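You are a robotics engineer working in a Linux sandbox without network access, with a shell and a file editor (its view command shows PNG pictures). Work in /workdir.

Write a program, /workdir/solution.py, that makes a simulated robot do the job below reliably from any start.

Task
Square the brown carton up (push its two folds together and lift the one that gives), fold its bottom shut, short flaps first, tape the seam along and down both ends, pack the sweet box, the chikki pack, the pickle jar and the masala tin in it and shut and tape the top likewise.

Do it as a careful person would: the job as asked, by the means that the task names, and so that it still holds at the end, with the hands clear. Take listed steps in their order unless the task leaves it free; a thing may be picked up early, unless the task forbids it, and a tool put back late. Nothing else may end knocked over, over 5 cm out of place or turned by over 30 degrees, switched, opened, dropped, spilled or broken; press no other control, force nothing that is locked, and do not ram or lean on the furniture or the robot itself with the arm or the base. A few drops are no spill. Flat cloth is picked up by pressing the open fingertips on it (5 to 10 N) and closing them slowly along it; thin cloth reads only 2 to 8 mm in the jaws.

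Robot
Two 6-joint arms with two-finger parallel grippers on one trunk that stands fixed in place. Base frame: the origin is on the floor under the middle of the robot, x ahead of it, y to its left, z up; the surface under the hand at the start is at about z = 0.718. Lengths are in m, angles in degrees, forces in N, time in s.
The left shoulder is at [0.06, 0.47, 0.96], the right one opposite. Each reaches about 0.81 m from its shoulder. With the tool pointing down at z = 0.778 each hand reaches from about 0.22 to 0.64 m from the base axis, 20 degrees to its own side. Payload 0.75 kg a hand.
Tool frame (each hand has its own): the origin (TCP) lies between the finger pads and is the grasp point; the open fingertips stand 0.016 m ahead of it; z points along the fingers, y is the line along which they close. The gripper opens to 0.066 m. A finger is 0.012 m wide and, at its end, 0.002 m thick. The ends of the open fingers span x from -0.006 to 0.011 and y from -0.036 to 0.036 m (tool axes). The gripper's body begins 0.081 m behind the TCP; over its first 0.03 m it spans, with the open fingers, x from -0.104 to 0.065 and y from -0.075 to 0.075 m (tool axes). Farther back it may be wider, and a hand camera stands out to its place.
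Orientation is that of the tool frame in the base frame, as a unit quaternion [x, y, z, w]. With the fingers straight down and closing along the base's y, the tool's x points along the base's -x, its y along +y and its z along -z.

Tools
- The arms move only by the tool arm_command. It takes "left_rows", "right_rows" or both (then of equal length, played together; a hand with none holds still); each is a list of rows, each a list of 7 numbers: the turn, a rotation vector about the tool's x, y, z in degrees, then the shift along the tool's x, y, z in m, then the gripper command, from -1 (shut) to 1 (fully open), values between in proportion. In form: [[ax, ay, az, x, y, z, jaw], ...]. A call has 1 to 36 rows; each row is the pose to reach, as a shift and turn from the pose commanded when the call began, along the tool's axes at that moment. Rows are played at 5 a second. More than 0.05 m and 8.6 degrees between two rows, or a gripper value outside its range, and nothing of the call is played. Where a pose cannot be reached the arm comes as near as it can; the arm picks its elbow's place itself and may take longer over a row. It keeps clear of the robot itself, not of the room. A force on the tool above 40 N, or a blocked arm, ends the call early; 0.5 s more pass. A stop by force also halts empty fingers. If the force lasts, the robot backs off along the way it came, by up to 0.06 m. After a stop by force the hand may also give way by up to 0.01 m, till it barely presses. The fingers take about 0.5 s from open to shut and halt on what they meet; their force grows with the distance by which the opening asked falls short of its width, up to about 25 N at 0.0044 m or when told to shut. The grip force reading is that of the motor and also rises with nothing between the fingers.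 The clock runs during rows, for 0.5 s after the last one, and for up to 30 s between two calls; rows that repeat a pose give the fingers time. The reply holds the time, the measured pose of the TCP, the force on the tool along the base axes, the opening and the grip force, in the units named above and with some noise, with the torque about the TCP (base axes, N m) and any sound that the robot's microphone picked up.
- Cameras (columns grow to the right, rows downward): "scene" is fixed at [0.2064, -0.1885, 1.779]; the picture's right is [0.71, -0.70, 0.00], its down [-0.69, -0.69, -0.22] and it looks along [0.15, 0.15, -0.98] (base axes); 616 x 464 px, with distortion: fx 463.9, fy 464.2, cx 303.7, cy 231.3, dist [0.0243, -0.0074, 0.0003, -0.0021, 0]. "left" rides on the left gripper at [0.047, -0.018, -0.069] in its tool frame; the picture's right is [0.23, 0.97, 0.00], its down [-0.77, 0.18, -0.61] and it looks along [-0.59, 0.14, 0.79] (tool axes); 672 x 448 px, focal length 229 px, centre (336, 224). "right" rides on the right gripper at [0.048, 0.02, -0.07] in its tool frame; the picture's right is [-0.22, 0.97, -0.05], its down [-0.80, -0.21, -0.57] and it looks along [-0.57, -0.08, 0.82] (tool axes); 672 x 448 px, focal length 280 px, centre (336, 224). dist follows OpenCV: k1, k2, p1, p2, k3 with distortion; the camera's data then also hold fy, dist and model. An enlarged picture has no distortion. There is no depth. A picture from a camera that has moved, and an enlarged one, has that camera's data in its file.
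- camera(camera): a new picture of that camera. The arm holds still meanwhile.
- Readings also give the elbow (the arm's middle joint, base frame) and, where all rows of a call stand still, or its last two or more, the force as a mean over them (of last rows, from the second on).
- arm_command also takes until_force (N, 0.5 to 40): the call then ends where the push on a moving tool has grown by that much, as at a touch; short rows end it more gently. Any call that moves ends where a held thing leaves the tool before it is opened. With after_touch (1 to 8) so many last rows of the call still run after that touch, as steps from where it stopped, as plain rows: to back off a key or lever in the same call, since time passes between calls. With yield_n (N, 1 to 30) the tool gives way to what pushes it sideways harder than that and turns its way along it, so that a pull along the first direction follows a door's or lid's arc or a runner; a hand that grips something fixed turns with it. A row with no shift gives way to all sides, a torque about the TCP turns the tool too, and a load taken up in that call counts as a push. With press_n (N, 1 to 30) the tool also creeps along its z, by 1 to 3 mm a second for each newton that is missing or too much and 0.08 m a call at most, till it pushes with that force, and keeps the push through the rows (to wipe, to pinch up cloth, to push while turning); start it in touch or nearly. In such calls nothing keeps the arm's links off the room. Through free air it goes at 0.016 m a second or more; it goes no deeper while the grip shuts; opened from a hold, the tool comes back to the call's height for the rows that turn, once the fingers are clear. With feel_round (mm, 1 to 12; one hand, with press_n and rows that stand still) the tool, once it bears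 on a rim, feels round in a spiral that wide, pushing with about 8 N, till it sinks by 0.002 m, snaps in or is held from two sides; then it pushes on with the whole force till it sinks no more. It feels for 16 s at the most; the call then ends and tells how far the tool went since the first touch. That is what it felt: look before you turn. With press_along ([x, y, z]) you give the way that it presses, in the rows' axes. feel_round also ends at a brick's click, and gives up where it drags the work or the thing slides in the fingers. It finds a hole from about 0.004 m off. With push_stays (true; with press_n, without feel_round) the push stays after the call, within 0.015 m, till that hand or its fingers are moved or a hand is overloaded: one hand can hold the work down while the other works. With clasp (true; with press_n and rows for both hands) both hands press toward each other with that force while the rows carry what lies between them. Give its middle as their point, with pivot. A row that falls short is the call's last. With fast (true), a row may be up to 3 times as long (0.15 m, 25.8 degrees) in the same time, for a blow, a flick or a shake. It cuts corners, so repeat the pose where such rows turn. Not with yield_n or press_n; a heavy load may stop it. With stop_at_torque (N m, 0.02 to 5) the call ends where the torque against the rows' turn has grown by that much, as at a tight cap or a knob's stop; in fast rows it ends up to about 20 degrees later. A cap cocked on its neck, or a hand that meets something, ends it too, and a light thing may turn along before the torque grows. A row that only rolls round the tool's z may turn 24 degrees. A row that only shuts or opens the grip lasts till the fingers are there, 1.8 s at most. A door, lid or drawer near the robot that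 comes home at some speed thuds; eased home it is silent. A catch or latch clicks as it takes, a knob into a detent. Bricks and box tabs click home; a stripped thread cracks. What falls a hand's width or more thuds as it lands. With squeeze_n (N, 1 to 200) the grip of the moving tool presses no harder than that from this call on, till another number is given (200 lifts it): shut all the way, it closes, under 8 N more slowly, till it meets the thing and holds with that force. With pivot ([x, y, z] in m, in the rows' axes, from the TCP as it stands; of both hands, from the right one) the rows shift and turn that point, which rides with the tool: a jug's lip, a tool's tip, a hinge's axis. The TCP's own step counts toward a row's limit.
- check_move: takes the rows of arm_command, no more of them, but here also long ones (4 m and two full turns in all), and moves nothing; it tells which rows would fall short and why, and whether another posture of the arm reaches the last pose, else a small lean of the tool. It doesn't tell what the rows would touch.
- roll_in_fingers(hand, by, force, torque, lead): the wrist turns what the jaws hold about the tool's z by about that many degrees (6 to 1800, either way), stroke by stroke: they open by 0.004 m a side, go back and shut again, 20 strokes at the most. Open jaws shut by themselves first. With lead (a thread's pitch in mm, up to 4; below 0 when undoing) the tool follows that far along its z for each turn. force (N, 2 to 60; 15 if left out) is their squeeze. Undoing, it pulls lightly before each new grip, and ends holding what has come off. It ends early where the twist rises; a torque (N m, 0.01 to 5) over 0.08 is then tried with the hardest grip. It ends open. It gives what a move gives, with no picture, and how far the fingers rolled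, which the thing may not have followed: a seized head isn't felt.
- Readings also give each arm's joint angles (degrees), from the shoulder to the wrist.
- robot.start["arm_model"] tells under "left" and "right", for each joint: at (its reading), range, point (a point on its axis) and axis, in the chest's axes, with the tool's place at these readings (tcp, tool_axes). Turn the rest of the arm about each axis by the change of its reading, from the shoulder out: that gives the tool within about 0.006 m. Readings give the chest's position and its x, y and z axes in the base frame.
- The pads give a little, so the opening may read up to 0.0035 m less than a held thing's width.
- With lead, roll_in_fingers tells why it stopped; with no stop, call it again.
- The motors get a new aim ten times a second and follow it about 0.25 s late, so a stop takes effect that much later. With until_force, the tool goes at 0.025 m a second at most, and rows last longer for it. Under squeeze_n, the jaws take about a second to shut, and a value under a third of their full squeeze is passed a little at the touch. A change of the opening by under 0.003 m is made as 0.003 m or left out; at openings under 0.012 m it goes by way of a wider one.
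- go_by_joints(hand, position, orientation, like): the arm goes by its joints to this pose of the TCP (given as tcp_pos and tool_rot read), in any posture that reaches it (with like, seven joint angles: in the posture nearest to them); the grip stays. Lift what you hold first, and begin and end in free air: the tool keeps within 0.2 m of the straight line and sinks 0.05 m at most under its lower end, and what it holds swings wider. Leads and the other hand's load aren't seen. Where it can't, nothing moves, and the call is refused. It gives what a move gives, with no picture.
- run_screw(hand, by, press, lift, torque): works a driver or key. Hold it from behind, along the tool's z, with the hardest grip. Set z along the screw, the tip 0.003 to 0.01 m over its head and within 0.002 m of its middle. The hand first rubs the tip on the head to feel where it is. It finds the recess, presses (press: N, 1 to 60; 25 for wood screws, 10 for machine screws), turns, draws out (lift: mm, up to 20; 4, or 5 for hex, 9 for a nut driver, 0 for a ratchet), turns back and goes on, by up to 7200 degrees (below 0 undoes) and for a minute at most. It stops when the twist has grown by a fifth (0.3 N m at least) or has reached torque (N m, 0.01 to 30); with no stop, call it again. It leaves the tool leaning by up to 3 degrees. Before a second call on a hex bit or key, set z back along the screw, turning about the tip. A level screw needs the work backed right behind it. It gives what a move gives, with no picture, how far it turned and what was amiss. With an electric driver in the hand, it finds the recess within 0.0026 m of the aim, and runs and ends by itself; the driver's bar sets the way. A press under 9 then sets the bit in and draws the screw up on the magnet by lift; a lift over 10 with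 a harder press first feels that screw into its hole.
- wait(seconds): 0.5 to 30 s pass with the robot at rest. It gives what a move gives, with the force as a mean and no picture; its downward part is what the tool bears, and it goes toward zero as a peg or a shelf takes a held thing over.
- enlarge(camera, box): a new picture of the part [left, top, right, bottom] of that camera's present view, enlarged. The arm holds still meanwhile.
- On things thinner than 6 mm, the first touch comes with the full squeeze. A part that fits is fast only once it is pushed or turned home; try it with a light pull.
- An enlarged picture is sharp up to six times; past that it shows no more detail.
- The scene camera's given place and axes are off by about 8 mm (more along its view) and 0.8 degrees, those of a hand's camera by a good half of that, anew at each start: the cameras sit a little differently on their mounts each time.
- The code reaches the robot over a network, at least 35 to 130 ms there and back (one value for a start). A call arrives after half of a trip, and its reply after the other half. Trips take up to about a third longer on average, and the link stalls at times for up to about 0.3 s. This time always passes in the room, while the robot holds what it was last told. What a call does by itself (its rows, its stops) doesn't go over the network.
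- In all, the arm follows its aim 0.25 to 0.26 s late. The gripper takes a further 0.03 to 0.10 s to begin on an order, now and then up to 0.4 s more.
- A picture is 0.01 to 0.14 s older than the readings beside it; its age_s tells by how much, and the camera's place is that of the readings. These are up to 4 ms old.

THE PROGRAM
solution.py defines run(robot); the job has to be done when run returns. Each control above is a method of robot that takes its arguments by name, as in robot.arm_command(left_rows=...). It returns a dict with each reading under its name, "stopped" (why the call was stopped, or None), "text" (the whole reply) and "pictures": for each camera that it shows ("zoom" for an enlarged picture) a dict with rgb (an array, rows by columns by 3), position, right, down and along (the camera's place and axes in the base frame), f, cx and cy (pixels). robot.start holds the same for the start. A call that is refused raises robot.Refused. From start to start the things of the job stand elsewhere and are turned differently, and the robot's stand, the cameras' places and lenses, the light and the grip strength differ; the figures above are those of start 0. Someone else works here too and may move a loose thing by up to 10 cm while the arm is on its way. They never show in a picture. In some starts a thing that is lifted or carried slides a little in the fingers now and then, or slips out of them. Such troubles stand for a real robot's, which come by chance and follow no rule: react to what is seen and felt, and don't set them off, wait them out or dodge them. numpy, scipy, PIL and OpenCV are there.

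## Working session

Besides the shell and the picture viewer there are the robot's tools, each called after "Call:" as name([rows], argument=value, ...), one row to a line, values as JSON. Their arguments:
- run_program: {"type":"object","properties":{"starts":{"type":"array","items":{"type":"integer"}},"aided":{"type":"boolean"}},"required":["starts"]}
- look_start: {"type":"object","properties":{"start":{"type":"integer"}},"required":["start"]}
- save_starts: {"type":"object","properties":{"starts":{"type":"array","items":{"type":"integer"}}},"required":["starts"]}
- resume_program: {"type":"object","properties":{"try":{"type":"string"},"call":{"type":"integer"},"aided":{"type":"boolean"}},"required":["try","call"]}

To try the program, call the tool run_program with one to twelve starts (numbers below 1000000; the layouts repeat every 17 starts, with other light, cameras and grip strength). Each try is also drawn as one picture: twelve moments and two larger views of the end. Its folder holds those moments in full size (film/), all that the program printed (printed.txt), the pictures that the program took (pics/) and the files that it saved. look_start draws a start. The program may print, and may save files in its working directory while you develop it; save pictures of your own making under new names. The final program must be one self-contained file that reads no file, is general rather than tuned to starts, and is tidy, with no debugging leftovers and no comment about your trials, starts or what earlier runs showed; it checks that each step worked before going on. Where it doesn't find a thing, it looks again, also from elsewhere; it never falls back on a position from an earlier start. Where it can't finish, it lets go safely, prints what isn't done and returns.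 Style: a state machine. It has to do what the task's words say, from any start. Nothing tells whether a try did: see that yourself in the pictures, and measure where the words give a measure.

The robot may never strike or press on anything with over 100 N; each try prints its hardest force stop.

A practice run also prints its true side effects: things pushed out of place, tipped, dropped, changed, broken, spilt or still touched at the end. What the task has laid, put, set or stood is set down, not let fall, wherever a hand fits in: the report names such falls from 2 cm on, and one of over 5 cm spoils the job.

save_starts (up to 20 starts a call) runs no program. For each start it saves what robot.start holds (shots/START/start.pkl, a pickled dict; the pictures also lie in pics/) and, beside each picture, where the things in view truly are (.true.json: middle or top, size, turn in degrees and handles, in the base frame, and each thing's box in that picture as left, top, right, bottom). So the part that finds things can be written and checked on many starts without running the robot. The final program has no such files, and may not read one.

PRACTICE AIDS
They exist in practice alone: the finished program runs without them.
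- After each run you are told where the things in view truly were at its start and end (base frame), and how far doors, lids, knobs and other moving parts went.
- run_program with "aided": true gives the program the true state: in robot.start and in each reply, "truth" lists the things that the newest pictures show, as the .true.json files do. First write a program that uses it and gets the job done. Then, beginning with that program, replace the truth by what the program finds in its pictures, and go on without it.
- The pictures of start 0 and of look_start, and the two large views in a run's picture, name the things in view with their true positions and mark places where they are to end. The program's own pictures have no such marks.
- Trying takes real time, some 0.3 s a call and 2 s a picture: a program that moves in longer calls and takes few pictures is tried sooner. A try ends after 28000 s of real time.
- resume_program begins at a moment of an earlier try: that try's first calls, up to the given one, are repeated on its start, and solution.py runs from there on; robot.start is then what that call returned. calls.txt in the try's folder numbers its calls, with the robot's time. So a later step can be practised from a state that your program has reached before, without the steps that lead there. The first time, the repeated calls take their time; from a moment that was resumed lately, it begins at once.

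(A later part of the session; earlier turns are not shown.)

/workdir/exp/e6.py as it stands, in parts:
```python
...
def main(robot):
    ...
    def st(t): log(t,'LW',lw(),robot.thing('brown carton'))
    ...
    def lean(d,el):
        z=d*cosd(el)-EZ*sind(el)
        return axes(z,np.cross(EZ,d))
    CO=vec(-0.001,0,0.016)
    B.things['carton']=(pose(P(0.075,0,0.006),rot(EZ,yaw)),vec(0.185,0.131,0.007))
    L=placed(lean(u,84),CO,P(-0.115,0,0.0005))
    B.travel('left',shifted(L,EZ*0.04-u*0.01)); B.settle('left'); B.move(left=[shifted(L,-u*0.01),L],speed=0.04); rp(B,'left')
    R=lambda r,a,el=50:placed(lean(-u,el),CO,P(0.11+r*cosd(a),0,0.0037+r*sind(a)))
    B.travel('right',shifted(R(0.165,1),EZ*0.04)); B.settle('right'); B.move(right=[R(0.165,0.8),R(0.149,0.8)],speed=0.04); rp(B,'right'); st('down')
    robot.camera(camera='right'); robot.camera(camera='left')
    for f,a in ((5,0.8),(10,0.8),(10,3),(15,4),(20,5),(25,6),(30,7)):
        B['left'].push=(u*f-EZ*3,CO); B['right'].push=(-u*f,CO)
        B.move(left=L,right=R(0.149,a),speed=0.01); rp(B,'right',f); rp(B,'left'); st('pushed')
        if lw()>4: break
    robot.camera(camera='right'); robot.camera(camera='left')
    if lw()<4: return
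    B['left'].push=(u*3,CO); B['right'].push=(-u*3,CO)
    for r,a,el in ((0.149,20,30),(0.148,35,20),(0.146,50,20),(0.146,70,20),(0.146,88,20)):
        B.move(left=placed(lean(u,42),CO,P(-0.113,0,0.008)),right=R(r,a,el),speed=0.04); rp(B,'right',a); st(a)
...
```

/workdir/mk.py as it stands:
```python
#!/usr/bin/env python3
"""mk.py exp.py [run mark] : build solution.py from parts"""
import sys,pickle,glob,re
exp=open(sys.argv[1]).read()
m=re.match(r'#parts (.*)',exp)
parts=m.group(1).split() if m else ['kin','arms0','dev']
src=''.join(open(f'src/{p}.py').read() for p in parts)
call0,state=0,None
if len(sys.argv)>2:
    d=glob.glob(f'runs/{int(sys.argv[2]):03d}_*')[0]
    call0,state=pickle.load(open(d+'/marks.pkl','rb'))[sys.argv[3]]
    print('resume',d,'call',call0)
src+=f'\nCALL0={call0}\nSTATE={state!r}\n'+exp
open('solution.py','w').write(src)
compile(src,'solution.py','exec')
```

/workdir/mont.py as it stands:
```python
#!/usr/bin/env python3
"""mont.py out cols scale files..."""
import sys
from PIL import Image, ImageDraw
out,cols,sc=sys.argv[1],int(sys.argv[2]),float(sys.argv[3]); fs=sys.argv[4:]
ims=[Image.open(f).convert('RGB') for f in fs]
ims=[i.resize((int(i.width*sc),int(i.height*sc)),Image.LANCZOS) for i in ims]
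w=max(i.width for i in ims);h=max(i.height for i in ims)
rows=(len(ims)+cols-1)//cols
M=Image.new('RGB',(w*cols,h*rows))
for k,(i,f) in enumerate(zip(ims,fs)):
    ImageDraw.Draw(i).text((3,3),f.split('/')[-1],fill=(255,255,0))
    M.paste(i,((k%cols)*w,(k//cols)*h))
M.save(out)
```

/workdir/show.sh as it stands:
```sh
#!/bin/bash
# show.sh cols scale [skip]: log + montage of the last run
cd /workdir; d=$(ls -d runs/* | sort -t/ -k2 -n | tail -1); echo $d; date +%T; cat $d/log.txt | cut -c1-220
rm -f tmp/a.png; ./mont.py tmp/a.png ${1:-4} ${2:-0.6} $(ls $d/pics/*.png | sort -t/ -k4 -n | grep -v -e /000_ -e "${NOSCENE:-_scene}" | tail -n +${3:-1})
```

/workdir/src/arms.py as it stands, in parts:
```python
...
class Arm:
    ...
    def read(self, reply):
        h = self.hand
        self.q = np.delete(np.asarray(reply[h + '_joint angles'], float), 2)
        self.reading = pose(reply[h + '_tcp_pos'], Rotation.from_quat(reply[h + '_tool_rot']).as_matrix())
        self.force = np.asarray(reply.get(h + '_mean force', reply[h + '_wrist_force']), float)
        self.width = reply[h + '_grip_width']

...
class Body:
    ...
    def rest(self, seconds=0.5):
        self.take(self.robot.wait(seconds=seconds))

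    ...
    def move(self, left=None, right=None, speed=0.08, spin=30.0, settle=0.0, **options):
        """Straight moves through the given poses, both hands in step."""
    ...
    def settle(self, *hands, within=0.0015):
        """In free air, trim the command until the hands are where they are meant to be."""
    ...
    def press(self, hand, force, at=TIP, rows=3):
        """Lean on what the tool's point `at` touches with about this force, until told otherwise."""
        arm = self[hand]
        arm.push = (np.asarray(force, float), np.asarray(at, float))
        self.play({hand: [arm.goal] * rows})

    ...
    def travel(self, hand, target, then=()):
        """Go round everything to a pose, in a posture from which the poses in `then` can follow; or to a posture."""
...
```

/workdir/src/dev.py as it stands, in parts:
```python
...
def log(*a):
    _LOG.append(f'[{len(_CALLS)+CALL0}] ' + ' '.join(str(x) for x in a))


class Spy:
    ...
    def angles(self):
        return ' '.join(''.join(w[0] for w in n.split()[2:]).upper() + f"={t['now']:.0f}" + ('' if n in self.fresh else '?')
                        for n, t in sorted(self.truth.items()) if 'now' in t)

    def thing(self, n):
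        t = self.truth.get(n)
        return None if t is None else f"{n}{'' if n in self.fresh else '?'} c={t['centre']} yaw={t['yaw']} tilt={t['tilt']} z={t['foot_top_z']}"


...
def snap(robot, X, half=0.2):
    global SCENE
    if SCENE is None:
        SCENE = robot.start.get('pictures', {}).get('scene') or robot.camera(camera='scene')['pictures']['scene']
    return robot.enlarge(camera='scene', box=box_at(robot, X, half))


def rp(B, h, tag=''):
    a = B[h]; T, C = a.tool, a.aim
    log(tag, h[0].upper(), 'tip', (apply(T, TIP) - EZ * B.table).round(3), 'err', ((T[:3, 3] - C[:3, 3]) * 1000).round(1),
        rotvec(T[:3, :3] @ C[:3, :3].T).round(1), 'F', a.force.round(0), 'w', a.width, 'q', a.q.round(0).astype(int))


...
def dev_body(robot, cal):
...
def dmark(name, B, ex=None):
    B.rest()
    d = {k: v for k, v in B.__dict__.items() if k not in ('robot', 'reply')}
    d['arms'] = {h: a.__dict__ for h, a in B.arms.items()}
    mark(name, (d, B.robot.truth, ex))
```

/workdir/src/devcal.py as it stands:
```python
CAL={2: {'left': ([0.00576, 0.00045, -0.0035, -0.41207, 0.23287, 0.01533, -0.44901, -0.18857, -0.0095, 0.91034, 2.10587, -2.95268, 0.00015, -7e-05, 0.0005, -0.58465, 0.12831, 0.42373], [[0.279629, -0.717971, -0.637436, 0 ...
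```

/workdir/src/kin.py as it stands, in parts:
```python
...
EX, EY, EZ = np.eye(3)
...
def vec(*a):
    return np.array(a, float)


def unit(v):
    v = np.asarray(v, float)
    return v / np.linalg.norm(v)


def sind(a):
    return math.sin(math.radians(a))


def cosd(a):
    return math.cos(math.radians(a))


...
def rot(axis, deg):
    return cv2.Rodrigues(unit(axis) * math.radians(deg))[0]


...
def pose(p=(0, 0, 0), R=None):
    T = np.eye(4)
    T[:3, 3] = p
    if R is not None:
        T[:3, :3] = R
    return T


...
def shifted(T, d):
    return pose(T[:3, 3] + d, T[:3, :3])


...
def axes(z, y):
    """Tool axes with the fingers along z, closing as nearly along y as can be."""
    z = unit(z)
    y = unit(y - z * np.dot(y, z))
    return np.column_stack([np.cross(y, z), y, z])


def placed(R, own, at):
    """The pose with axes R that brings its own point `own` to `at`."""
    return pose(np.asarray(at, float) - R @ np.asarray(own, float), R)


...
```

View /workdir/tmp/a.png

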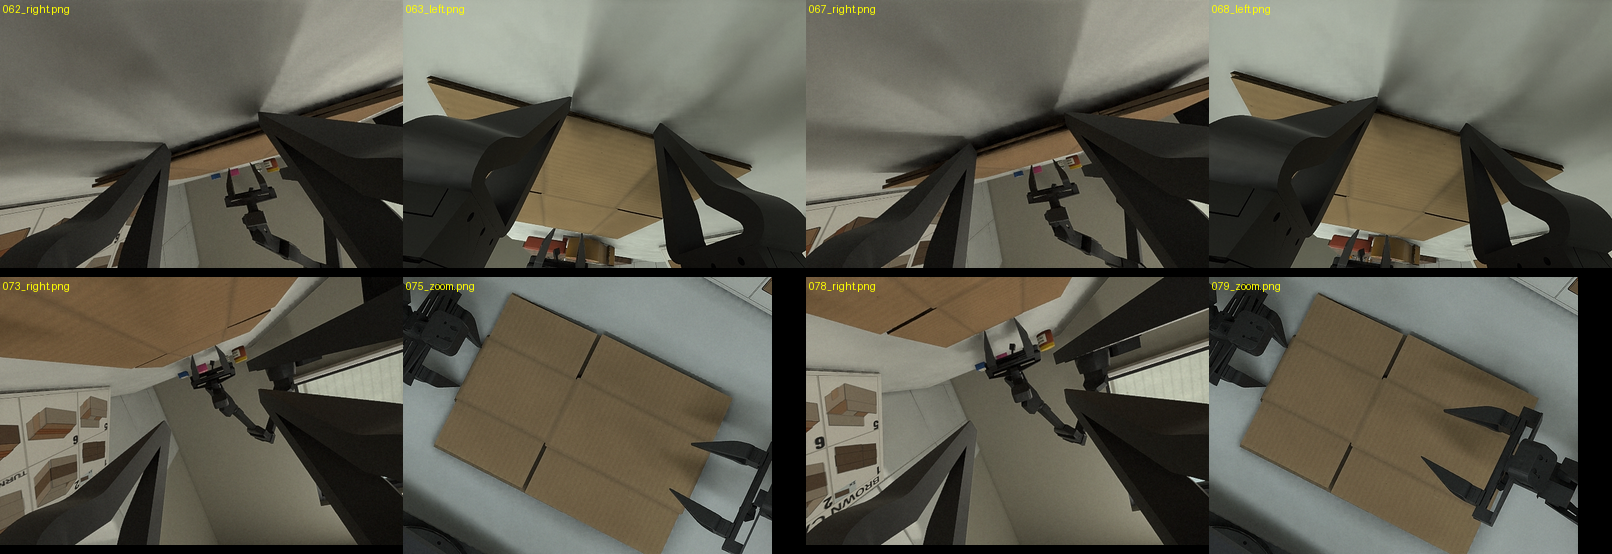

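```bash
cd /workdir && python3 - <<'E'
s=open('exp/e6.py').read()
i=s.index("    robot.camera(camera='right'); robot.camera(camera='left')\n    for f,a")
s=s[:i]+"""    for f,a,el,ell in ((5,0.8,50,84),(11,0.8,50,84),(11,3,50,84),(11,7,48,84),(9,12,44,84),(6,20,38,84),(4,35,28,84),(2,50,20,60),(1,70,10,42),(0,88,5,40),(0,95,5,40)):
        B['left'].push=(u*f-EZ*3,CO); B['right'].push=(-u*f,CO)
        L=placed(lean(u,ell),CO,P(-0.115,0,0.0104*cosd(ell)))
        B.move(left=L,right=R(0.149-min(a,50)*0.0002,a,el),speed=0.01+a*0.001); rp(B,'right',f); rp(B,'left'); st(a)
        if a in (50,88): robot.camera(camera='right'); snap(robot,P(0.075,0,0.05))
    dmark('sq',B)
    for a in (88,80,70,60,50):
        B.move(right=R(0.139,a,10),speed=0.04); st(a)
    B.rest(10); st('rest'); B.rest(20); st('rest'); log(robot.angles()); snap(robot,P(0.075,0,0.05))
"""
open('exp/e6.py','w').write(s)
E
./mk.py exp/e6.py 9 flat
```

```text
resume runs/009_start2 call 39
```

Call:
resume_program(try="009_start2", call=39, aided=true)

```text
start 2: the program ran to its end; ended at 136 s after 30 calls; force stops 0; side effects: carton right is still touched; carton left is still touched; picture: runs/013_start2/film.png
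truly, at the start (base frame, m): brown carton middle [0.467, -0.07, 0.713], turned -84.0 degrees; sweet box middle [0.398, 0.142, 0.728], turned 170.0 degrees; brown carton inside top [0.418, -0.075, 0.79], turned -84.0 degrees; chikki pack middle [0.403, 0.253, 0.725], turned 167.0 degrees; pickle jar middle [0.271, 0.347, 0.74], turned 69.0 degrees; masala tin middle [0.287, 0.13, 0.734], turned -77.0 degrees; brown carton front bottom flap middle [0.374, -0.079, 0.713], turned to 0.0 degrees (shut 90.0, open 0.0); brown carton left bottom flap middle [0.374, -0.044, 0.719], turned to 0.0 degrees (shut 90.0, open 0.0); brown carton back bottom flap middle [0.388, -0.229, 0.722], turned to 0.0 degrees (shut 90.0, open 0.0); brown carton left wall middle [0.464, -0.035, 0.719], turned to 2.0 degrees (shut 90.0, open 0.0); brown carton back wall middle [0.482, -0.22, 0.722], turned to 178.0 degrees (shut 90.0, open 0.0); brown carton left top flap middle [0.553, -0.027, 0.719], turned to 0.0 degrees (shut 90.0, open 0.0); brown carton front top flap middle [0.561, -0.061, 0.713], turned to 0.0 degrees (shut 90.0, open 0.0); brown carton back top flap middle [0.575, -0.21, 0.722], turned to 0.0 degrees (shut 90.0, open 0.0); red tape gun middle [0.501, -0.437, 0.74], turned 9.0 degrees
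truly, at the end (base frame, m): brown carton middle [0.432, 0.003, 0.736], turned -86.0 degrees; sweet box middle [0.442, 0.485, 0.728], turned 90.0 degrees; brown carton inside top [0.382, 0.015, 0.811], turned -86.0 degrees; chikki pack middle [0.55, 0.484, 0.725], turned 90.0 degrees; pickle jar middle [0.271, 0.347, 0.74], turned 69.0 degrees; masala tin middle [0.317, 0.482, 0.734], turned -47.0 degrees; brown carton right wall middle [0.444, -0.169, 0.8], turned to 19.5 degrees (shut 90.0, open 0.0); brown carton left wall middle [0.429, 0.048, 0.756], turned to 19.5 degrees (shut 90.0, open 0.0); brown carton back wall middle [0.441, -0.124, 0.819], turned to 160.5 degrees (shut 90.0, open 0.0); brown carton right top flap middle [0.534, -0.163, 0.8], turned to -0.0 degrees (shut 90.0, open 0.0); brown carton right bottom flap middle [0.354, -0.175, 0.8], turned to -0.0 degrees (shut 90.0, open 0.0); brown carton left bottom flap middle [0.339, 0.041, 0.756], turned to 0.0 degrees (shut 90.0, open 0.0); brown carton left top flap middle [0.519, 0.054, 0.756], turned to 0.0 degrees (shut 90.0, open 0.0); brown carton back top flap middle [0.535, -0.117, 0.819], turned to 0.0 degrees (shut 90.0, open 0.0); brown carton back bottom flap middle [0.347, -0.13, 0.819], turned to 0.0 degrees (shut 90.0, open 0.0); brown carton front bottom flap middle [0.339, -0.004, 0.736], turned to 0.1 degrees (shut 90.0, open 0.0)
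truly, parts that move: brown carton front bottom flap turns from 90 (shut) to 0 (open) degrees: 0 at the start, 0 to 0.1 on the way, 0.1 at the end; brown carton left bottom flap turns from 90 (shut) to 0 (open) degrees: 0 at the start, 0 to 0 on the way, 0 at the end; brown carton back bottom flap turns from 90 (shut) to 0 (open) degrees: 0 at the start, 0 to 0 on the way, 0 at the end; brown carton left wall turns from 90 (shut) to 0 (open) degrees: 2 at the start, 2 to 33.7 on the way, 19.5 at the end; brown carton back wall turns from 90 (shut) to 0 (open) degrees: 178 at the start, 146.3 to 178 on the way, 160.5 at the end; brown carton left top flap turns from 90 (shut) to 0 (open) degrees: 0 at the start, 0 to 0 on the way, 0 at the end; brown carton front top flap turns from 90 (shut) to 0 (open) degrees: 0 at the start, 0 to 0 on the way, 0 at the end; brown carton back top flap turns from 90 (shut) to 0 (open) degrees: 0 at the start, 0 to 0 on the way, 0 at the end
```

```bash
cd /workdir && ./show.sh 5 0.5
```

```text
runs/013_start2
09:45:38
[42]  L tip [ 0.424  0.113 -0.001] err [-1.  -0.2 -1.2] [ 0.2  0.1 -0.2] F [-10.  11.   5.] w 0.0655 q [ 44  48  82   4  45 -43]
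[44]  R tip [ 0.454 -0.277  0.003] err [ 2.8 -7.6  0.6] [-0.4 -0.4 -0.6] F [ -7. -10.  12.] w 0.0659 q [   7   43  104   62   48 -133]
[44] down LW 2.0 brown carton? c=[0.433, -0.007, 0.713] yaw=-86.0 tilt=0 z=[0.711, 0.715]
[45] 5 R tip [ 0.452 -0.269  0.003] err [0.3 0.4 0.7] [-0.2 -0.  -0.3] F [-11.  -8.   6.] w 0.0659 q [   8   43  104   62   48 -133]
[45]  L tip [ 0.422  0.11  -0.001] err [-2.6 -2.8 -1.2] [-0.   0.4  0.1] F [-0.  6.  4.] w 0.0655 q [ 44  48  81   5  45 -43]
[45] 0.8 LW 2.0 brown carton? c=[0.433, -0.007, 0.713] yaw=-86.0 tilt=0 z=[0.711, 0.715]
[46] 11 R tip [ 0.452 -0.268  0.003] err [0.7 0.7 0.9] [ 0.1  0.1 -0.6] F [-10. -16.   6.] w 0.0659 q [   8   44  104   63   48 -133]
[46]  L tip [ 0.422  0.11  -0.001] err [-2.2 -2.8 -1.2] [-0.1  0.3  0.1] F [ 1. 12.  2.] w 0.0655 q [ 44  48  81   5  45 -43]
[46] 0.8 LW 2.0 brown carton? c=[0.433, -0.007, 0.713] yaw=-86.0 tilt=0 z=[0.711, 0.715]
[47] 11 R tip [ 0.453 -0.267  0.011] err [2.1 1.1 2.3] [ 0.5 -0.2 -0.5] F [ 10. -13. -10.] w 0.0659 q [   8   43  104   62   49 -132]
[47]  L tip [ 0.422  0.11  -0.001] err [-2.2 -2.8 -1.2] [-0.1  0.4  0.4] F [ 1. 12.  2.] w 0.0655 q [ 44  48  81   5  45 -43]
[47] 3 LW 4.4 brown carton? c=[0.433, -0.007, 0.713] yaw=-86.0 tilt=0 z=[0.711, 0.715]
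[48] 11 R tip [ 0.452 -0.266  0.02 ] err [1.2 0.3 1.4] [ 0.6 -0.2 -0.5] F [  9. -12.  -9.] w 0.0659 q [   8   42  105   64   50 -134]
[48]  L tip [ 0.422  0.11  -0.001] err [-2.1 -2.8 -1.2] [-0.1  0.4  0.5] F [ 1. 14.  3.] w 0.0655 q [ 44  48  81   5  45 -43]
[48] 7 LW 8.0 brown carton? c=[0.433, -0.007, 0.713] yaw=-86.0 tilt=0 z=[0.711, 0.715]
[49] 9 R tip [ 0.453 -0.264  0.031] err [ 1.7 -1.   0.4] [ 0.4 -0.1 -0.5] F [ 12. -10.  -9.] w 0.0659 q [   6   42  105   66   54 -136]
[49]  L tip [ 0.423  0.11  -0.001] err [-1.5 -2.4 -1.5] [-0.2  0.4  0.3] F [-8. 18.  4.] w 0.0655 q [ 44  48  81   5  45 -43]
[49] 12 LW 12.4 brown carton? c=[0.433, -0.007, 0.713] yaw=-86.0 tilt=0 z=[0.711, 0.715]
[50] 6 R tip [ 0.453 -0.259  0.05 ] err [ 2.4 -3.5  0.9] [ 0.1 -0.  -0.5] F [ 5. -9. -8.] w 0.0659 q [   5   41  105   70   59 -138]
[50]  L tip [ 0.423  0.111 -0.001] err [-1.7 -1.7 -1.3] [-0.1  0.4  0.2] F [-6. 14.  4.] w 0.0655 q [ 44  48  81   5  45 -43]
[50] 20 LW 17.4 brown carton? c=[0.433, -0.007, 0.713] yaw=-86.0 tilt=0 z=[0.711, 0.715]
[51] 4 R tip [ 0.453 -0.24   0.082] err [ 3.6 -5.1  1.4] [-0.2 -0.3 -0.8] F [ 8. -7. -3.] w 0.0659 q [   5   41  105   77   66 -142]
[51]  L tip [ 0.424  0.113 -0.001] err [-0.8  0.4 -1.5] [0.2 0.5 0.1] F [-3. 10.  3.] w 0.0655 q [ 44  48  81   5  45 -43]
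[51] 35 LW 33.7 brown carton? c=[0.433, -0.007, 0.713] yaw=-86.0 tilt=0 z=[0.711, 0.715]
[52] 2 R tip [ 0.446 -0.207  0.106] err [-1.   0.3  0.2] [-0.3  0.3  0.2] F [-10.  -2.   7.] w 0.0659 q [   8   42  105   84   72 -143]
[52]  L tip [0.424 0.113 0.001] err [-1.1  0.3 -1.8] [ 0.6  0.2 -0.5] F [10. -5. -6.] w 0.0655 q [ 36  43  98  50  27 -91]
[52] 50 LW 26.2 brown carton? c=[0.433, -0.007, 0.713] yaw=-86.0 tilt=0 z=[0.711, 0.715]
[56] 1 R tip [ 0.443 -0.166  0.129] err [-1.4 -0.6  0.2] [-0.5  0.2  0.2] F [-7. -2.  5.] w 0.0659 q [  12   44  104   93   78 -146]
[56]  L tip [0.423 0.112 0.002] err [-2.1  1.2 -2. ] [ 0.8 -0.1 -0.3] F [ 0. -1.  9.] w 0.0657 q [  30   46  105   90   36 -135]
[56] 70 LW 22.0 brown carton c=[0.433, 0.005, 0.75] yaw=-86.0 tilt=20 z=[0.711, 0.79]
[57] 0 R tip [ 0.44  -0.124  0.137] err [-1.2 -1.8 -0.7] [-0.4  0.2  0.3] F [-10.  -4.   7.] w 0.0659 q [  18   46  101  100   79 -147]
[57]  L tip [0.423 0.113 0.002] err [-1.7  1.5 -1.9] [ 0.6 -0.3 -0.4] F [ 1.  0. 10.] w 0.065 q [  30   46  106   93   38 -138]
[57] 88 LW 20.5 brown carton c=[0.432, 0.011, 0.764] yaw=-86.0 tilt=28 z=[0.711, 0.816]
[60] 0 R tip [ 0.439 -0.107  0.137] err [-1.4 -1.8 -0.4] [-0.3 -0.  -0.2] F [-11.  -6.   6.] w 0.0659 q [  20   47  100  103   78 -147]
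[60]  L tip [0.423 0.113 0.002] err [-1.7  1.5 -1.9] [ 0.6 -0.2 -0.4] F [ 0. -1. 10.] w 0.065 q [  30   46  106   94   38 -138]
[60] 95 LW 19.6 brown carton c=[0.431, 0.014, 0.769] yaw=-86.0 tilt=31 z=[0.711, 0.826]
[61] MARK sq
[62] 88 LW 19.5 brown carton c=[0.432, 0.012, 0.764] yaw=-86.0 tilt=28 z=[0.711, 0.817]
[63] 80 LW 19.5 brown carton c=[0.432, 0.009, 0.759] yaw=-86.0 tilt=25 z=[0.711, 0.806]
[64] 70 LW 19.5 brown carton c=[0.433, 0.006, 0.752] yaw=-86.0 tilt=21 z=[0.711, 0.792]
[65] 60 LW 19.5 brown carton c=[0.433, 0.004, 0.744] yaw=-86.0 tilt=16 z=[0.711, 0.777]
[66] 50 LW 19.5 brown carton c=[0.432, 0.003, 0.736] yaw=-86.0 tilt=12 z=[0.711, 0.762]
[67] rest LW 19.5 brown carton c=[0.432, 0.003, 0.736] yaw=-86.0 tilt=12 z=[0.711, 0.761]
[68] rest LW 19.5 brown carton c=[0.432, 0.003, 0.736] yaw=-86.0 tilt=12 z=[0.711, 0.761]
[68] BBF=0 BTF=0 BW=160 FBF=0 FTF=0? LBF=0 LTF=0 LW=20 RBF=-0 RTF=-0 RW=20
```

View /workdir/tmp/a.png

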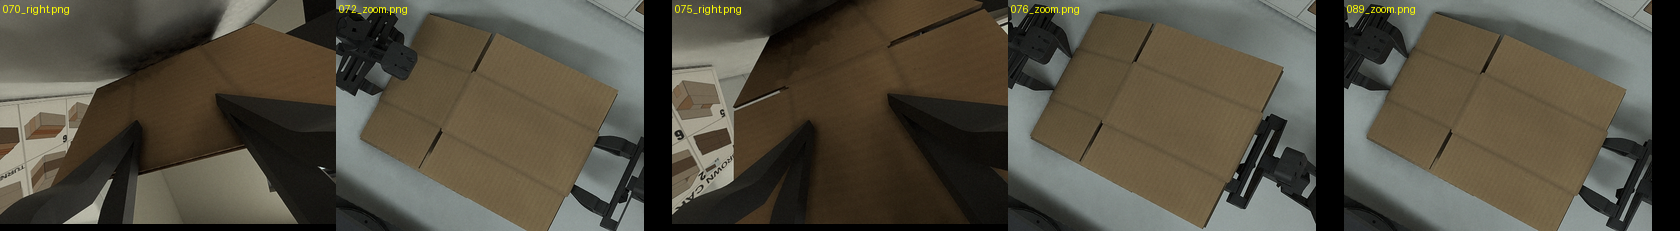

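```bash
cd /workdir && python3 - <<'E'
s=open('exp/e6.py').read()
i=s.index("    for f,a,el,ell in")
s=s[:i]+"""    def RR(a,el,up):
        own=CO+vec(-0.294,0,-0.956)*up
        return placed(lean(-u,el),own,P(0.1137+0.15*cosd(a),0,0.0037+0.15*sind(a))),own
    for f,a,el,up,ell in ((5,2,50,0.005,84),(11,2,50,0.005,84),(11,5,50,0.005,84),(11,9,52,0.005,84),(9,14,56,0.006,84),(7,22,64,0.007,84),(5,35,75,0.009,84),(4,50,85,0.011,70),(3,70,90,0.012,52),(2,85,95,0.012,40),(2,95,95,0.012,38)):
        R_,own=RR(a,el,up); d=unit(-u*(0.22+0.15*cosd(a))-EZ*0.15*sind(a))
        B['left'].push=(u*f-EZ*3,CO); B['right'].push=(d*f,own)
        L=placed(lean(u,ell),CO,P(-0.115,0,0.0104*cosd(ell)))
        B.move(left=L,right=R_,speed=0.01+a*0.001); rp(B,'right',f); st(a)
        if a in (50,95): robot.camera(camera='right'); snap(robot,P(0.075,0,0.05))
    dmark('sq',B); B['right'].push=(0*u,CO)
    for a in (88,80,70,60,50):
        B.move(right=RR(a,90,0.012)[0],speed=0.04); st(a)
    B.rest(10); st('rest'); B.rest(20); st('rest'); log(robot.angles()); snap(robot,P(0.075,0,0.05))
    dmark('sq2',B)
"""
open('exp/e6.py','w').write(s)
E
./mk.py exp/e6.py 9 flat
```

```text
resume runs/009_start2 call 39
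```

Call:
resume_program(try="009_start2", call=39, aided=true)

```text
start 2: the program ran to its end; ended at 139 s after 31 calls; force stops 0; side effects: carton back is still touched; carton left is still touched; picture: runs/014_start2/film.png
truly, at the start (base frame, m): brown carton middle [0.467, -0.07, 0.713], turned -84.0 degrees; sweet box middle [0.398, 0.142, 0.728], turned 170.0 degrees; brown carton inside top [0.418, -0.075, 0.79], turned -84.0 degrees; chikki pack middle [0.403, 0.253, 0.725], turned 167.0 degrees; pickle jar middle [0.271, 0.347, 0.74], turned 69.0 degrees; masala tin middle [0.287, 0.13, 0.734], turned -77.0 degrees; brown carton front bottom flap middle [0.374, -0.079, 0.713], turned to 0.0 degrees (shut 90.0, open 0.0); brown carton left bottom flap middle [0.374, -0.044, 0.719], turned to 0.0 degrees (shut 90.0, open 0.0); brown carton back bottom flap middle [0.388, -0.229, 0.722], turned to 0.0 degrees (shut 90.0, open 0.0); brown carton left wall middle [0.464, -0.035, 0.719], turned to 2.0 degrees (shut 90.0, open 0.0); brown carton back wall middle [0.482, -0.22, 0.722], turned to 178.0 degrees (shut 90.0, open 0.0); brown carton left top flap middle [0.553, -0.027, 0.719], turned to 0.0 degrees (shut 90.0, open 0.0); brown carton front top flap middle [0.561, -0.061, 0.713], turned to 0.0 degrees (shut 90.0, open 0.0); brown carton back top flap middle [0.575, -0.21, 0.722], turned to 0.0 degrees (shut 90.0, open 0.0); red tape gun middle [0.501, -0.437, 0.74], turned 9.0 degrees
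truly, at the end (base frame, m): brown carton middle [0.433, 0.001, 0.716], turned -87.0 degrees; sweet box middle [0.442, 0.485, 0.728], turned 90.0 degrees; brown carton inside top [0.384, -0.003, 0.793], turned -87.0 degrees; chikki pack middle [0.55, 0.484, 0.725], turned 90.0 degrees; pickle jar middle [0.271, 0.347, 0.74], turned 69.0 degrees; masala tin middle [0.317, 0.482, 0.734], turned -47.0 degrees; brown carton left wall middle [0.43, 0.058, 0.773], turned to 44.4 degrees (shut 90.0, open 0.0); brown carton right wall middle [0.443, -0.165, 0.765], turned to 44.4 degrees (shut 90.0, open 0.0); brown carton back wall middle [0.44, -0.108, 0.822], turned to 135.6 degrees (shut 90.0, open 0.0); brown carton left bottom flap middle [0.341, 0.053, 0.773], turned to 0.0 degrees (shut 90.0, open 0.0); brown carton left top flap middle [0.52, 0.063, 0.773], turned to 0.0 degrees (shut 90.0, open 0.0); brown carton right top flap middle [0.532, -0.159, 0.765], turned to -0.0 degrees (shut 90.0, open 0.0); brown carton right bottom flap middle [0.353, -0.169, 0.765], turned to -0.0 degrees (shut 90.0, open 0.0); brown carton back top flap middle [0.533, -0.103, 0.822], turned to 0.0 degrees (shut 90.0, open 0.0); brown carton back bottom flap middle [0.346, -0.113, 0.822], turned to 0.0 degrees (shut 90.0, open 0.0); brown carton front bottom flap middle [0.34, -0.004, 0.716], turned to 0.2 degrees (shut 90.0, open 0.0)
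truly, parts that move: brown carton front bottom flap turns from 90 (shut) to 0 (open) degrees: 0 at the start, 0 to 0.2 on the way, 0.2 at the end; brown carton left bottom flap turns from 90 (shut) to 0 (open) degrees: 0 at the start, 0 to 0 on the way, 0 at the end; brown carton back bottom flap turns from 90 (shut) to 0 (open) degrees: 0 at the start, 0 to 0 on the way, 0 at the end; brown carton left wall turns from 90 (shut) to 0 (open) degrees: 2 at the start, 2 to 92.2 on the way, 44.4 at the end; brown carton back wall turns from 90 (shut) to 0 (open) degrees: 178 at the start, 87.8 to 178 on the way, 135.6 at the end; brown carton left top flap turns from 90 (shut) to 0 (open) degrees: 0 at the start, 0 to 0 on the way, 0 at the end; brown carton front top flap turns from 90 (shut) to 0 (open) degrees: 0 at the start, 0 to 0.1 on the way, 0.1 at the end; brown carton back top flap turns from 90 (shut) to 0 (open) degrees: 0 at the start, 0 to 0 on the way, 0 at the end
```

```bash
cd /workdir && ./show.sh 5 0.5
```

```text
runs/014_start2
09:48:12
[42]  L tip [ 0.424  0.113 -0.001] err [-1.  -0.2 -1.2] [ 0.2  0.1 -0.2] F [-10.  11.   5.] w 0.0655 q [ 44  48  82   4  45 -43]
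[44]  R tip [ 0.454 -0.275  0.003] err [ 2.1 -5.9  0.6] [-0.3 -0.4 -0.9] F [-8. -8. 11.] w 0.0659 q [   8   43  105   62   48 -133]
[44] down LW 2.0 brown carton? c=[0.433, -0.007, 0.713] yaw=-86.0 tilt=0 z=[0.711, 0.715]
[45] 5 R tip [ 0.453 -0.271  0.003] err [1.4 1.2 2. ] [ 0.5 -0.1 -0.5] F [-11.  -6.   7.] w 0.0659 q [   8   44  104   63   48 -134]
[45] 2 LW 2.0 brown carton? c=[0.433, -0.007, 0.713] yaw=-86.0 tilt=0 z=[0.711, 0.715]
[46] 11 R tip [ 0.454 -0.27   0.004] err [2.5 1.6 2.6] [ 0.6 -0.4 -0.6] F [  3. -12.   4.] w 0.0659 q [   8   44  104   63   48 -134]
[46] 2 LW 2.0 brown carton? c=[0.433, -0.007, 0.713] yaw=-86.0 tilt=0 z=[0.711, 0.715]
[47] 11 R tip [ 0.453 -0.27   0.01 ] err [0.9 0.8 1.2] [ 0.7 -0.2 -0.5] F [ 12. -10. -10.] w 0.0659 q [   8   43  105   63   49 -133]
[47] 5 LW 4.3 brown carton? c=[0.433, -0.007, 0.713] yaw=-86.0 tilt=0 z=[0.711, 0.715]
[48] 11 R tip [ 0.452 -0.27   0.02 ] err [0.9 0.6 1. ] [ 0.8  0.1 -0.3] F [ 12. -12.  -8.] w 0.0659 q [   9   40  105   60   48 -129]
[48] 9 LW 8.1 brown carton? c=[0.433, -0.007, 0.713] yaw=-86.0 tilt=0 z=[0.711, 0.715]
[49] 9 R tip [ 0.451 -0.269  0.03 ] err [-0.2 -0.9 -1.4] [ 0.5  0.2 -0.4] F [  6. -12.  -7.] w 0.0659 q [  11   38  105   54   46 -122]
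[49] 14 LW 9.0 brown carton? c=[0.433, -0.007, 0.713] yaw=-86.0 tilt=0 z=[0.711, 0.715]
[50] 7 R tip [ 0.453 -0.266  0.05 ] err [ 2.5 -3.8 -1. ] [ 0.7 -0.  -0.7] F [ -1. -13.  -6.] w 0.0659 q [  15   33  104   41   45 -107]
[50] 22 LW 10.4 brown carton? c=[0.433, -0.007, 0.713] yaw=-86.0 tilt=0 z=[0.711, 0.715]
[51] 5 R tip [ 0.45  -0.249  0.078] err [-0.1 -0.6 -1. ] [ 0.4  0.2 -0.4] F [-1. -9. -6.] w 0.0659 q [ 22  30 100  22  48 -84]
[51] 35 LW 31.1 brown carton? c=[0.433, -0.007, 0.713] yaw=-86.0 tilt=0 z=[0.711, 0.715]
[52] 4 R tip [ 0.449 -0.225  0.109] err [ 1.  -1.6  1.3] [ 0.4  0.3 -0.8] F [-12. -13.   4.] w 0.0659 q [ 29  29  92   8  58 -66]
[52] 50 LW 45.9 brown carton? c=[0.433, -0.007, 0.713] yaw=-86.0 tilt=0 z=[0.711, 0.715]
[56] 3 R tip [ 0.447 -0.183  0.137] err [ 1.8 -3.5  3.5] [ 0.4 -0.2 -1. ] F [-11. -14.   6.] w 0.0659 q [ 36  32  82   2  67 -56]
[56] 70 LW 65.0 brown carton c=[0.434, -0.001, 0.716] yaw=-87.0 tilt=2 z=[0.711, 0.721]
[57] 2 R tip [ 0.446 -0.146  0.15 ] err [ 3.8 -3.2  7.6] [ 0.5 -0.5 -0.5] F [-10. -15.   8.] w 0.0659 q [ 41  37  69  -2  77 -50]
[57] 85 LW 80.1 brown carton c=[0.434, 0.001, 0.717] yaw=-87.0 tilt=2 z=[0.711, 0.722]
[58] 2 R tip [ 0.444 -0.115  0.154] err [ 3.   1.8 11.1] [ 1.  -1.2 -0.3] F [-10. -13.  10.] w 0.0657 q [ 44  41  62  -2  80 -48]
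[58] 95 LW 92.2 brown carton c=[0.434, 0.001, 0.717] yaw=-87.0 tilt=2 z=[0.711, 0.723]
[61] MARK sq
[62] 88 LW 84.3 brown carton? c=[0.434, 0.001, 0.717] yaw=-87.0 tilt=2 z=[0.711, 0.723]
[63] 80 LW 76.3 brown carton? c=[0.434, 0.001, 0.717] yaw=-87.0 tilt=2 z=[0.711, 0.723]
[64] 70 LW 64.9 brown carton? c=[0.434, 0.001, 0.717] yaw=-87.0 tilt=2 z=[0.711, 0.723]
[65] 60 LW 54.5 brown carton? c=[0.434, 0.001, 0.717] yaw=-87.0 tilt=2 z=[0.711, 0.723]
[66] 50 LW 44.5 brown carton? c=[0.434, 0.001, 0.717] yaw=-87.0 tilt=2 z=[0.711, 0.723]
[67] rest LW 44.4 brown carton? c=[0.434, 0.001, 0.717] yaw=-87.0 tilt=2 z=[0.711, 0.723]
[68] rest LW 44.4 brown carton? c=[0.434, 0.001, 0.717] yaw=-87.0 tilt=2 z=[0.711, 0.723]
[68] BBF=0 BTF=0 BW=136 FBF=0 FTF=0 LBF=0 LTF=0 LW=44 RBF=-0 RTF=-0 RW=44
[70] MARK sq2
```

View /workdir/tmp/a.png

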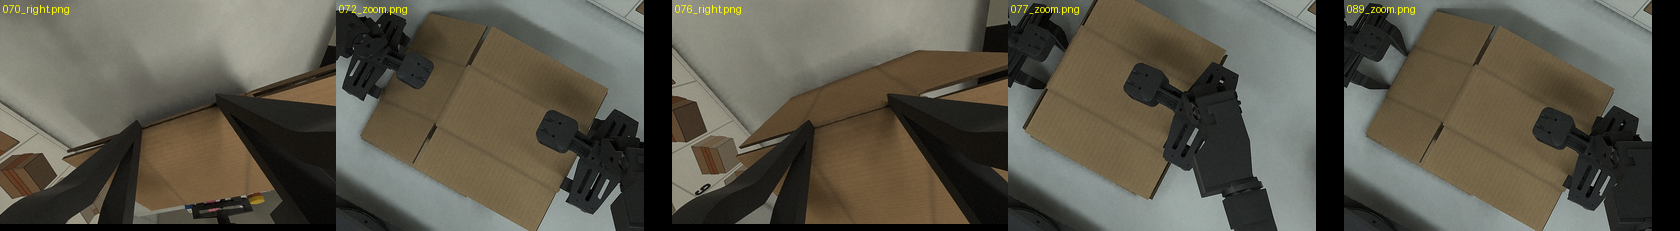

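```bash
cd /workdir
cat > exp/e7.py <<'E'
#parts kin vis arms dev devcal
def main(robot):
    cal=CAL[2]; B,ex=dev_body(robot,cal)
    def lw(): return max((robot.truth[n]['now'] for n in ('brown carton left wall','brown carton right wall') if n in robot.fresh),default=-1)
    def st(t): log(t,'LW',lw(),robot.thing('brown carton'))
    zt=B.table; yaw=-86
    o=vec(0.433,-0.007,zt); u=rot(EZ,yaw)@EX; v=np.cross(EZ,u)
    P=lambda a,b,z:o+a*u+b*v+z*EZ
    def lean(d,el):
        z=d*cosd(el)-EZ*sind(el)
        return axes(z,np.cross(EZ,d))
    CO=vec(-0.001,0,0.016)
    def RR(a,el=90,up=0.016):
        own=CO+vec(-0.294,0,-0.956)*up
        return placed(lean(-u,el),own,P(0.1137+0.15*cosd(a),0,0.0037+0.15*sind(a)))
    def release():
        last=None
        for a in (90,80,70,60,50,40,30,20):
            if a>lw()+6: continue
            B.move(right=RR(a),speed=0.06); st(a)
            if last and abs(last-lw())<0.5: break
            last=lw()
        return a
    B.rest(); a=release()
    B.move(right=[RR(b) for b in range(a,101,10)],speed=0.06); st('up'); rp(B,'right')
    B.rest(30); B.rest(30); st('held')
    a=release()
    B.move(right=[RR(b) for b in range(a,111,10)],speed=0.06); st('up'); rp(B,'right')
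    a=release()
    B.move(right=[RR(b) for b in range(a,121,10)],speed=0.06); st('up'); rp(B,'right'); snap(robot,P(0,0,0.1))
    a=release()
E
./mk.py exp/e7.py 14 sq2
```

```text
resume runs/014_start2 call 70
```

Call:
resume_program(try="014_start2", call=70, aided=true)

```text
start 2: the program ran to its end; ended at 230 s after 17 calls; force stops 0; side effects: carton left is still touched; picture: runs/015_start2/film.png
truly, at the start (base frame, m): brown carton middle [0.467, -0.07, 0.713], turned -84.0 degrees; sweet box middle [0.398, 0.142, 0.728], turned 170.0 degrees; brown carton inside top [0.418, -0.075, 0.79], turned -84.0 degrees; chikki pack middle [0.403, 0.253, 0.725], turned 167.0 degrees; pickle jar middle [0.271, 0.347, 0.74], turned 69.0 degrees; masala tin middle [0.287, 0.13, 0.734], turned -77.0 degrees; brown carton front bottom flap middle [0.374, -0.079, 0.713], turned to 0.0 degrees (shut 90.0, open 0.0); brown carton left bottom flap middle [0.374, -0.044, 0.719], turned to 0.0 degrees (shut 90.0, open 0.0); brown carton back bottom flap middle [0.388, -0.229, 0.722], turned to 0.0 degrees (shut 90.0, open 0.0); brown carton left wall middle [0.464, -0.035, 0.719], turned to 2.0 degrees (shut 90.0, open 0.0); brown carton back wall middle [0.482, -0.22, 0.722], turned to 178.0 degrees (shut 90.0, open 0.0); brown carton left top flap middle [0.553, -0.027, 0.719], turned to 0.0 degrees (shut 90.0, open 0.0); brown carton front top flap middle [0.561, -0.061, 0.713], turned to 0.0 degrees (shut 90.0, open 0.0); brown carton back top flap middle [0.575, -0.21, 0.722], turned to 0.0 degrees (shut 90.0, open 0.0); red tape gun middle [0.501, -0.437, 0.74], turned 9.0 degrees
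truly, at the end (base frame, m): brown carton middle [0.433, 0.0, 0.716], turned -86.0 degrees; sweet box middle [0.442, 0.485, 0.728], turned 90.0 degrees; brown carton inside top [0.383, -0.004, 0.792], turned -86.0 degrees; chikki pack middle [0.55, 0.484, 0.725], turned 90.0 degrees; pickle jar middle [0.271, 0.347, 0.74], turned 69.0 degrees; masala tin middle [0.317, 0.482, 0.734], turned -47.0 degrees; brown carton left wall middle [0.43, 0.042, 0.751], turned to 24.2 degrees (shut 90.0, open 0.0); brown carton right wall middle [0.444, -0.179, 0.742], turned to 24.2 degrees (shut 90.0, open 0.0); brown carton left bottom flap middle [0.34, 0.036, 0.751], turned to 0.0 degrees (shut 90.0, open 0.0); brown carton left top flap middle [0.52, 0.048, 0.751], turned to 0.0 degrees (shut 90.0, open 0.0); brown carton back wall middle [0.441, -0.137, 0.778], turned to 155.8 degrees (shut 90.0, open 0.0); brown carton front bottom flap middle [0.339, -0.005, 0.716], turned to 0.2 degrees (shut 90.0, open 0.0); brown carton front top flap middle [0.526, 0.006, 0.716], turned to 0.1 degrees (shut 90.0, open 0.0); brown carton back top flap middle [0.535, -0.132, 0.778], turned to 0.0 degrees (shut 90.0, open 0.0); brown carton back bottom flap middle [0.348, -0.143, 0.778], turned to 0.0 degrees (shut 90.0, open 0.0); red tape gun middle [0.501, -0.437, 0.74], turned 9.0 degrees
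truly, parts that move: brown carton front bottom flap turns from 90 (shut) to 0 (open) degrees: 0 at the start, 0 to 0.2 on the way, 0.2 at the end; brown carton left bottom flap turns from 90 (shut) to 0 (open) degrees: 0 at the start, 0 to 0 on the way, 0 at the end; brown carton back bottom flap turns from 90 (shut) to 0 (open) degrees: 0 at the start, 0 to 0 on the way, 0 at the end; brown carton left wall turns from 90 (shut) to 0 (open) degrees: 2 at the start, 2 to 92.2 on the way, 24.2 at the end; brown carton back wall turns from 90 (shut) to 0 (open) degrees: 178 at the start, 87.8 to 178 on the way, 155.8 at the end; brown carton left top flap turns from 90 (shut) to 0 (open) degrees: 0 at the start, 0 to 0 on the way, 0 at the end; brown carton front top flap turns from 90 (shut) to 0 (open) degrees: 0 at the start, 0 to 0.1 on the way, 0.1 at the end; brown carton back top flap turns from 90 (shut) to 0 (open) degrees: 0 at the start, 0 to 0 on the way, 0 at the end
```

```bash
cd /workdir && ./show.sh 5 0.5
```

```text
runs/015_start2
09:54:55
[72] 50 LW 43.8 brown carton? c=[0.433, 0.001, 0.716] yaw=-87.0 tilt=1 z=[0.711, 0.72]
[73] 40 LW 37.1 brown carton? c=[0.433, 0.001, 0.716] yaw=-87.0 tilt=1 z=[0.711, 0.72]
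[74] 30 LW 37.1 brown carton? c=[0.433, 0.001, 0.716] yaw=-87.0 tilt=1 z=[0.711, 0.72]
[75] up LW 37.1 brown carton? c=[0.433, 0.001, 0.716] yaw=-87.0 tilt=1 z=[0.711, 0.72]
[75]  R tip [ 0.439 -0.106  0.136] err [-1.2 -1.6 -0.2] [-0.   0.1 -0.3] F [-14. -14.  -1.] w 0.0659 q [ 43  41  65   2  75 -49]
[77] held LW 37.1 brown carton? c=[0.433, 0.001, 0.716] yaw=-87.0 tilt=1 z=[0.711, 0.72]
[78] 40 LW 33.2 brown carton? c=[0.433, 0.001, 0.716] yaw=-87.0 tilt=1 z=[0.711, 0.72]
[79] 30 LW 33.2 brown carton? c=[0.433, 0.001, 0.716] yaw=-87.0 tilt=1 z=[0.711, 0.72]
[80] up LW 33.2 brown carton? c=[0.433, 0.001, 0.716] yaw=-87.0 tilt=1 z=[0.711, 0.72]
[80]  R tip [ 0.436 -0.079  0.129] err [-2.  -0.5 -0.7] [ 0.2  0.1 -0.2] F [-16. -15.  -1.] w 0.0659 q [ 46  45  59   2  77 -47]
[81] 30 LW 25.2 brown carton? c=[0.433, 0.001, 0.716] yaw=-87.0 tilt=1 z=[0.711, 0.72]
[82] 20 LW 25.2 brown carton? c=[0.433, 0.001, 0.716] yaw=-87.0 tilt=1 z=[0.711, 0.72]
[83] up LW 25.2 brown carton? c=[0.433, 0.001, 0.716] yaw=-87.0 tilt=1 z=[0.711, 0.72]
[83]  R tip [ 0.436 -0.057  0.117] err [-0.2 -1.6 -1.6] [-0.2  0.3  0.1] F [-16. -19.  -0.] w 0.0659 q [ 47  50  51   2  80 -46]
[86] 30 LW 24.2 brown carton c=[0.433, 0.001, 0.716] yaw=-86.0 tilt=1 z=[0.711, 0.72]
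[87] 20 LW 24.2 brown carton c=[0.433, 0.0, 0.716] yaw=-86.0 tilt=1 z=[0.711, 0.72]
```

```bash
cd /workdir && cat >> src/dev.py <<'E'


def lean(d, el):
    return axes(d * cosd(el) - EZ * sind(el), np.cross(EZ, d))


def lw(robot):
    return max((robot.truth[n]['now'] for n in ('brown carton left wall', 'brown carton right wall') if n in robot.fresh), default=-1)


CO = vec(-0.001, 0, 0.016)
E
cat > exp/e8.py <<'E'
#parts kin vis arms dev devcal
def main(robot):
    cal=CAL[2]; B,ex=dev_body(robot,cal)
    def st(t): log(t,'LW',lw(robot),robot.thing('brown carton'))
    zt=B.table; t=robot.truth['brown carton']; yaw=t['yaw']
    o=vec(*t['centre'][:2],zt); u=rot(EZ,yaw)@EX; v=np.cross(EZ,u)
    P=lambda a,b,z:o+a*u+b*v+z*EZ
    B.things['carton']=(pose(P(0.075,0,0.006),rot(EZ,yaw)),vec(0.185,0.131,0.007))
    Lp=lambda ell:placed(lean(u,ell),CO,P(-0.115,0,0.0104*cosd(ell)))
    L=Lp(84)
    B.travel('left',shifted(L,EZ*0.04-u*0.01)); B.settle('left'); B.move(left=[shifted(L,-u*0.01),L],speed=0.04); rp(B,'left')
    HK=vec(0.004,-0.033,0.016)
    def RR(a,el=80):
        return placed(axes(-u*cosd(el)-EZ*sind(el),-u),HK,P(0.1117+0.15*cosd(a),0,0.0074-0.0115+0.15*sind(a)))
    R0=RR(2.3)
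    B.travel('right',shifted(R0,EZ*0.04+u*0.012)); B.settle('right'); B.move(right=[shifted(R0,u*0.012),R0],speed=0.04); rp(B,'right'); st('down')
    for f,a,ell in ((5,2.3,84),(12,2.3,84),(12,5,84),(12,9,84),(11,14,84),(9,22,84),(6,35,84),(4,50,70),(3,70,52),(2,88,40)):
        d=unit(-u*(0.22+0.15*cosd(a))-EZ*0.15*sind(a))
        B['left'].push=(u*f-EZ*3,CO); B['right'].push=(d*f,HK)
        B.move(left=Lp(ell),right=RR(a),speed=0.01+a*0.001); rp(B,'right',f); st(a)
    B.press('right',-u*2-EZ*8,HK); rp(B,'right'); st('pressed')
    B['left'].push=(0*u,CO)
    B.move(left=[shifted(Lp(40),-u*0.05+EZ*0.01),shifted(Lp(60),-u*0.17+EZ*0.08)]); st('left away'); rp(B,'right'); snap(robot,P(0,0,0.1))
    dmark('sq',B)
    for a in (100,110,120,130):
        B.move(right=RR(a),speed=0.05); rp(B,'right'); st(a)
    snap(robot,P(0,0,0.1))
    B['right'].push=(-u*2,HK)
    for a in (110,90,80,70,60,50,40,30):
        B.move(right=RR(a),speed=0.05); st(a)
E
./mk.py exp/e8.py 9 flat
```

```text
resume runs/009_start2 call 39
```

Call:
resume_program(try="009_start2", call=39, aided=true)

```text
start 2: the program ran to its end; ended at 94 s after 14 calls; force stops 1, the hardest at 40 N; side effects: carton right is still touched; carton left is still touched; picture: runs/016_start2/film.png
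truly, at the start (base frame, m): brown carton middle [0.467, -0.07, 0.713], turned -84.0 degrees; sweet box middle [0.398, 0.142, 0.728], turned 170.0 degrees; brown carton inside top [0.418, -0.075, 0.79], turned -84.0 degrees; chikki pack middle [0.403, 0.253, 0.725], turned 167.0 degrees; pickle jar middle [0.271, 0.347, 0.74], turned 69.0 degrees; masala tin middle [0.287, 0.13, 0.734], turned -77.0 degrees; brown carton front bottom flap middle [0.374, -0.079, 0.713], turned to 0.0 degrees (shut 90.0, open 0.0); brown carton left bottom flap middle [0.374, -0.044, 0.719], turned to 0.0 degrees (shut 90.0, open 0.0); brown carton back bottom flap middle [0.388, -0.229, 0.722], turned to 0.0 degrees (shut 90.0, open 0.0); brown carton left wall middle [0.464, -0.035, 0.719], turned to 2.0 degrees (shut 90.0, open 0.0); brown carton back wall middle [0.482, -0.22, 0.722], turned to 178.0 degrees (shut 90.0, open 0.0); brown carton left top flap middle [0.553, -0.027, 0.719], turned to 0.0 degrees (shut 90.0, open 0.0); brown carton front top flap middle [0.561, -0.061, 0.713], turned to 0.0 degrees (shut 90.0, open 0.0); brown carton back top flap middle [0.575, -0.21, 0.722], turned to 0.0 degrees (shut 90.0, open 0.0); red tape gun middle [0.501, -0.437, 0.74], turned 9.0 degrees
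truly, at the end (base frame, m): sweet box middle [0.442, 0.485, 0.728], turned 90.0 degrees; brown carton inside top [0.391, 0.031, 0.822], turned -84.0 degrees; chikki pack middle [0.55, 0.484, 0.725], turned 90.0 degrees; pickle jar middle [0.271, 0.347, 0.74], turned 69.0 degrees; masala tin middle [0.317, 0.482, 0.734], turned -47.0 degrees; brown carton left wall middle [0.441, 0.047, 0.745], turned to 2.0 degrees (shut 90.0, open 0.0); brown carton back wall middle [0.459, -0.126, 0.808], turned to 178.0 degrees (shut 90.0, open 0.0); brown carton left bottom flap middle [0.352, 0.037, 0.743], turned to 0.0 degrees (shut 90.0, open 0.0); brown carton left top flap middle [0.531, 0.056, 0.747], turned to 0.0 degrees (shut 90.0, open 0.0); brown carton back top flap middle [0.552, -0.116, 0.81], turned to 0.0 degrees (shut 90.0, open 0.0); brown carton back bottom flap middle [0.365, -0.137, 0.806], turned to 0.0 degrees (shut 90.0, open 0.0); brown carton front bottom flap middle [0.352, 0.001, 0.749], turned to 0.1 degrees (shut 90.0, open 0.0); brown carton front top flap middle [0.538, 0.022, 0.753], turned to 0.0 degrees (shut 90.0, open 0.0); red tape gun middle [0.501, -0.437, 0.74], turned 9.0 degrees; leaflet middle [0.827, -0.089, 0.844], turned -88.0 degrees
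truly, parts that move: brown carton front bottom flap turns from 90 (shut) to 0 (open) degrees: 0 at the start, 0 to 0.1 on the way, 0.1 at the end; brown carton left bottom flap turns from 90 (shut) to 0 (open) degrees: 0 at the start, 0 to 0 on the way, 0 at the end; brown carton back bottom flap turns from 90 (shut) to 0 (open) degrees: 0 at the start, 0 to 0 on the way, 0 at the end; brown carton left wall turns from 90 (shut) to 0 (open) degrees: 2 at the start, 2 to 2 on the way, 2 at the end; brown carton back wall turns from 90 (shut) to 0 (open) degrees: 178 at the start, 178 to 178 on the way, 178 at the end; brown carton left top flap turns from 90 (shut) to 0 (open) degrees: 0 at the start, 0 to 0 on the way, 0 at the end; brown carton front top flap turns from 90 (shut) to 0 (open) degrees: 0 at the start, 0 to 0 on the way, 0 at the end; brown carton back top flap turns from 90 (shut) to 0 (open) degrees: 0 at the start, 0 to 0 on the way, 0 at the end
row 4 (right hand): the force on the tool passed its limit at 40 N (the readings are from after the stop); the commanded pose is now the measured one
```

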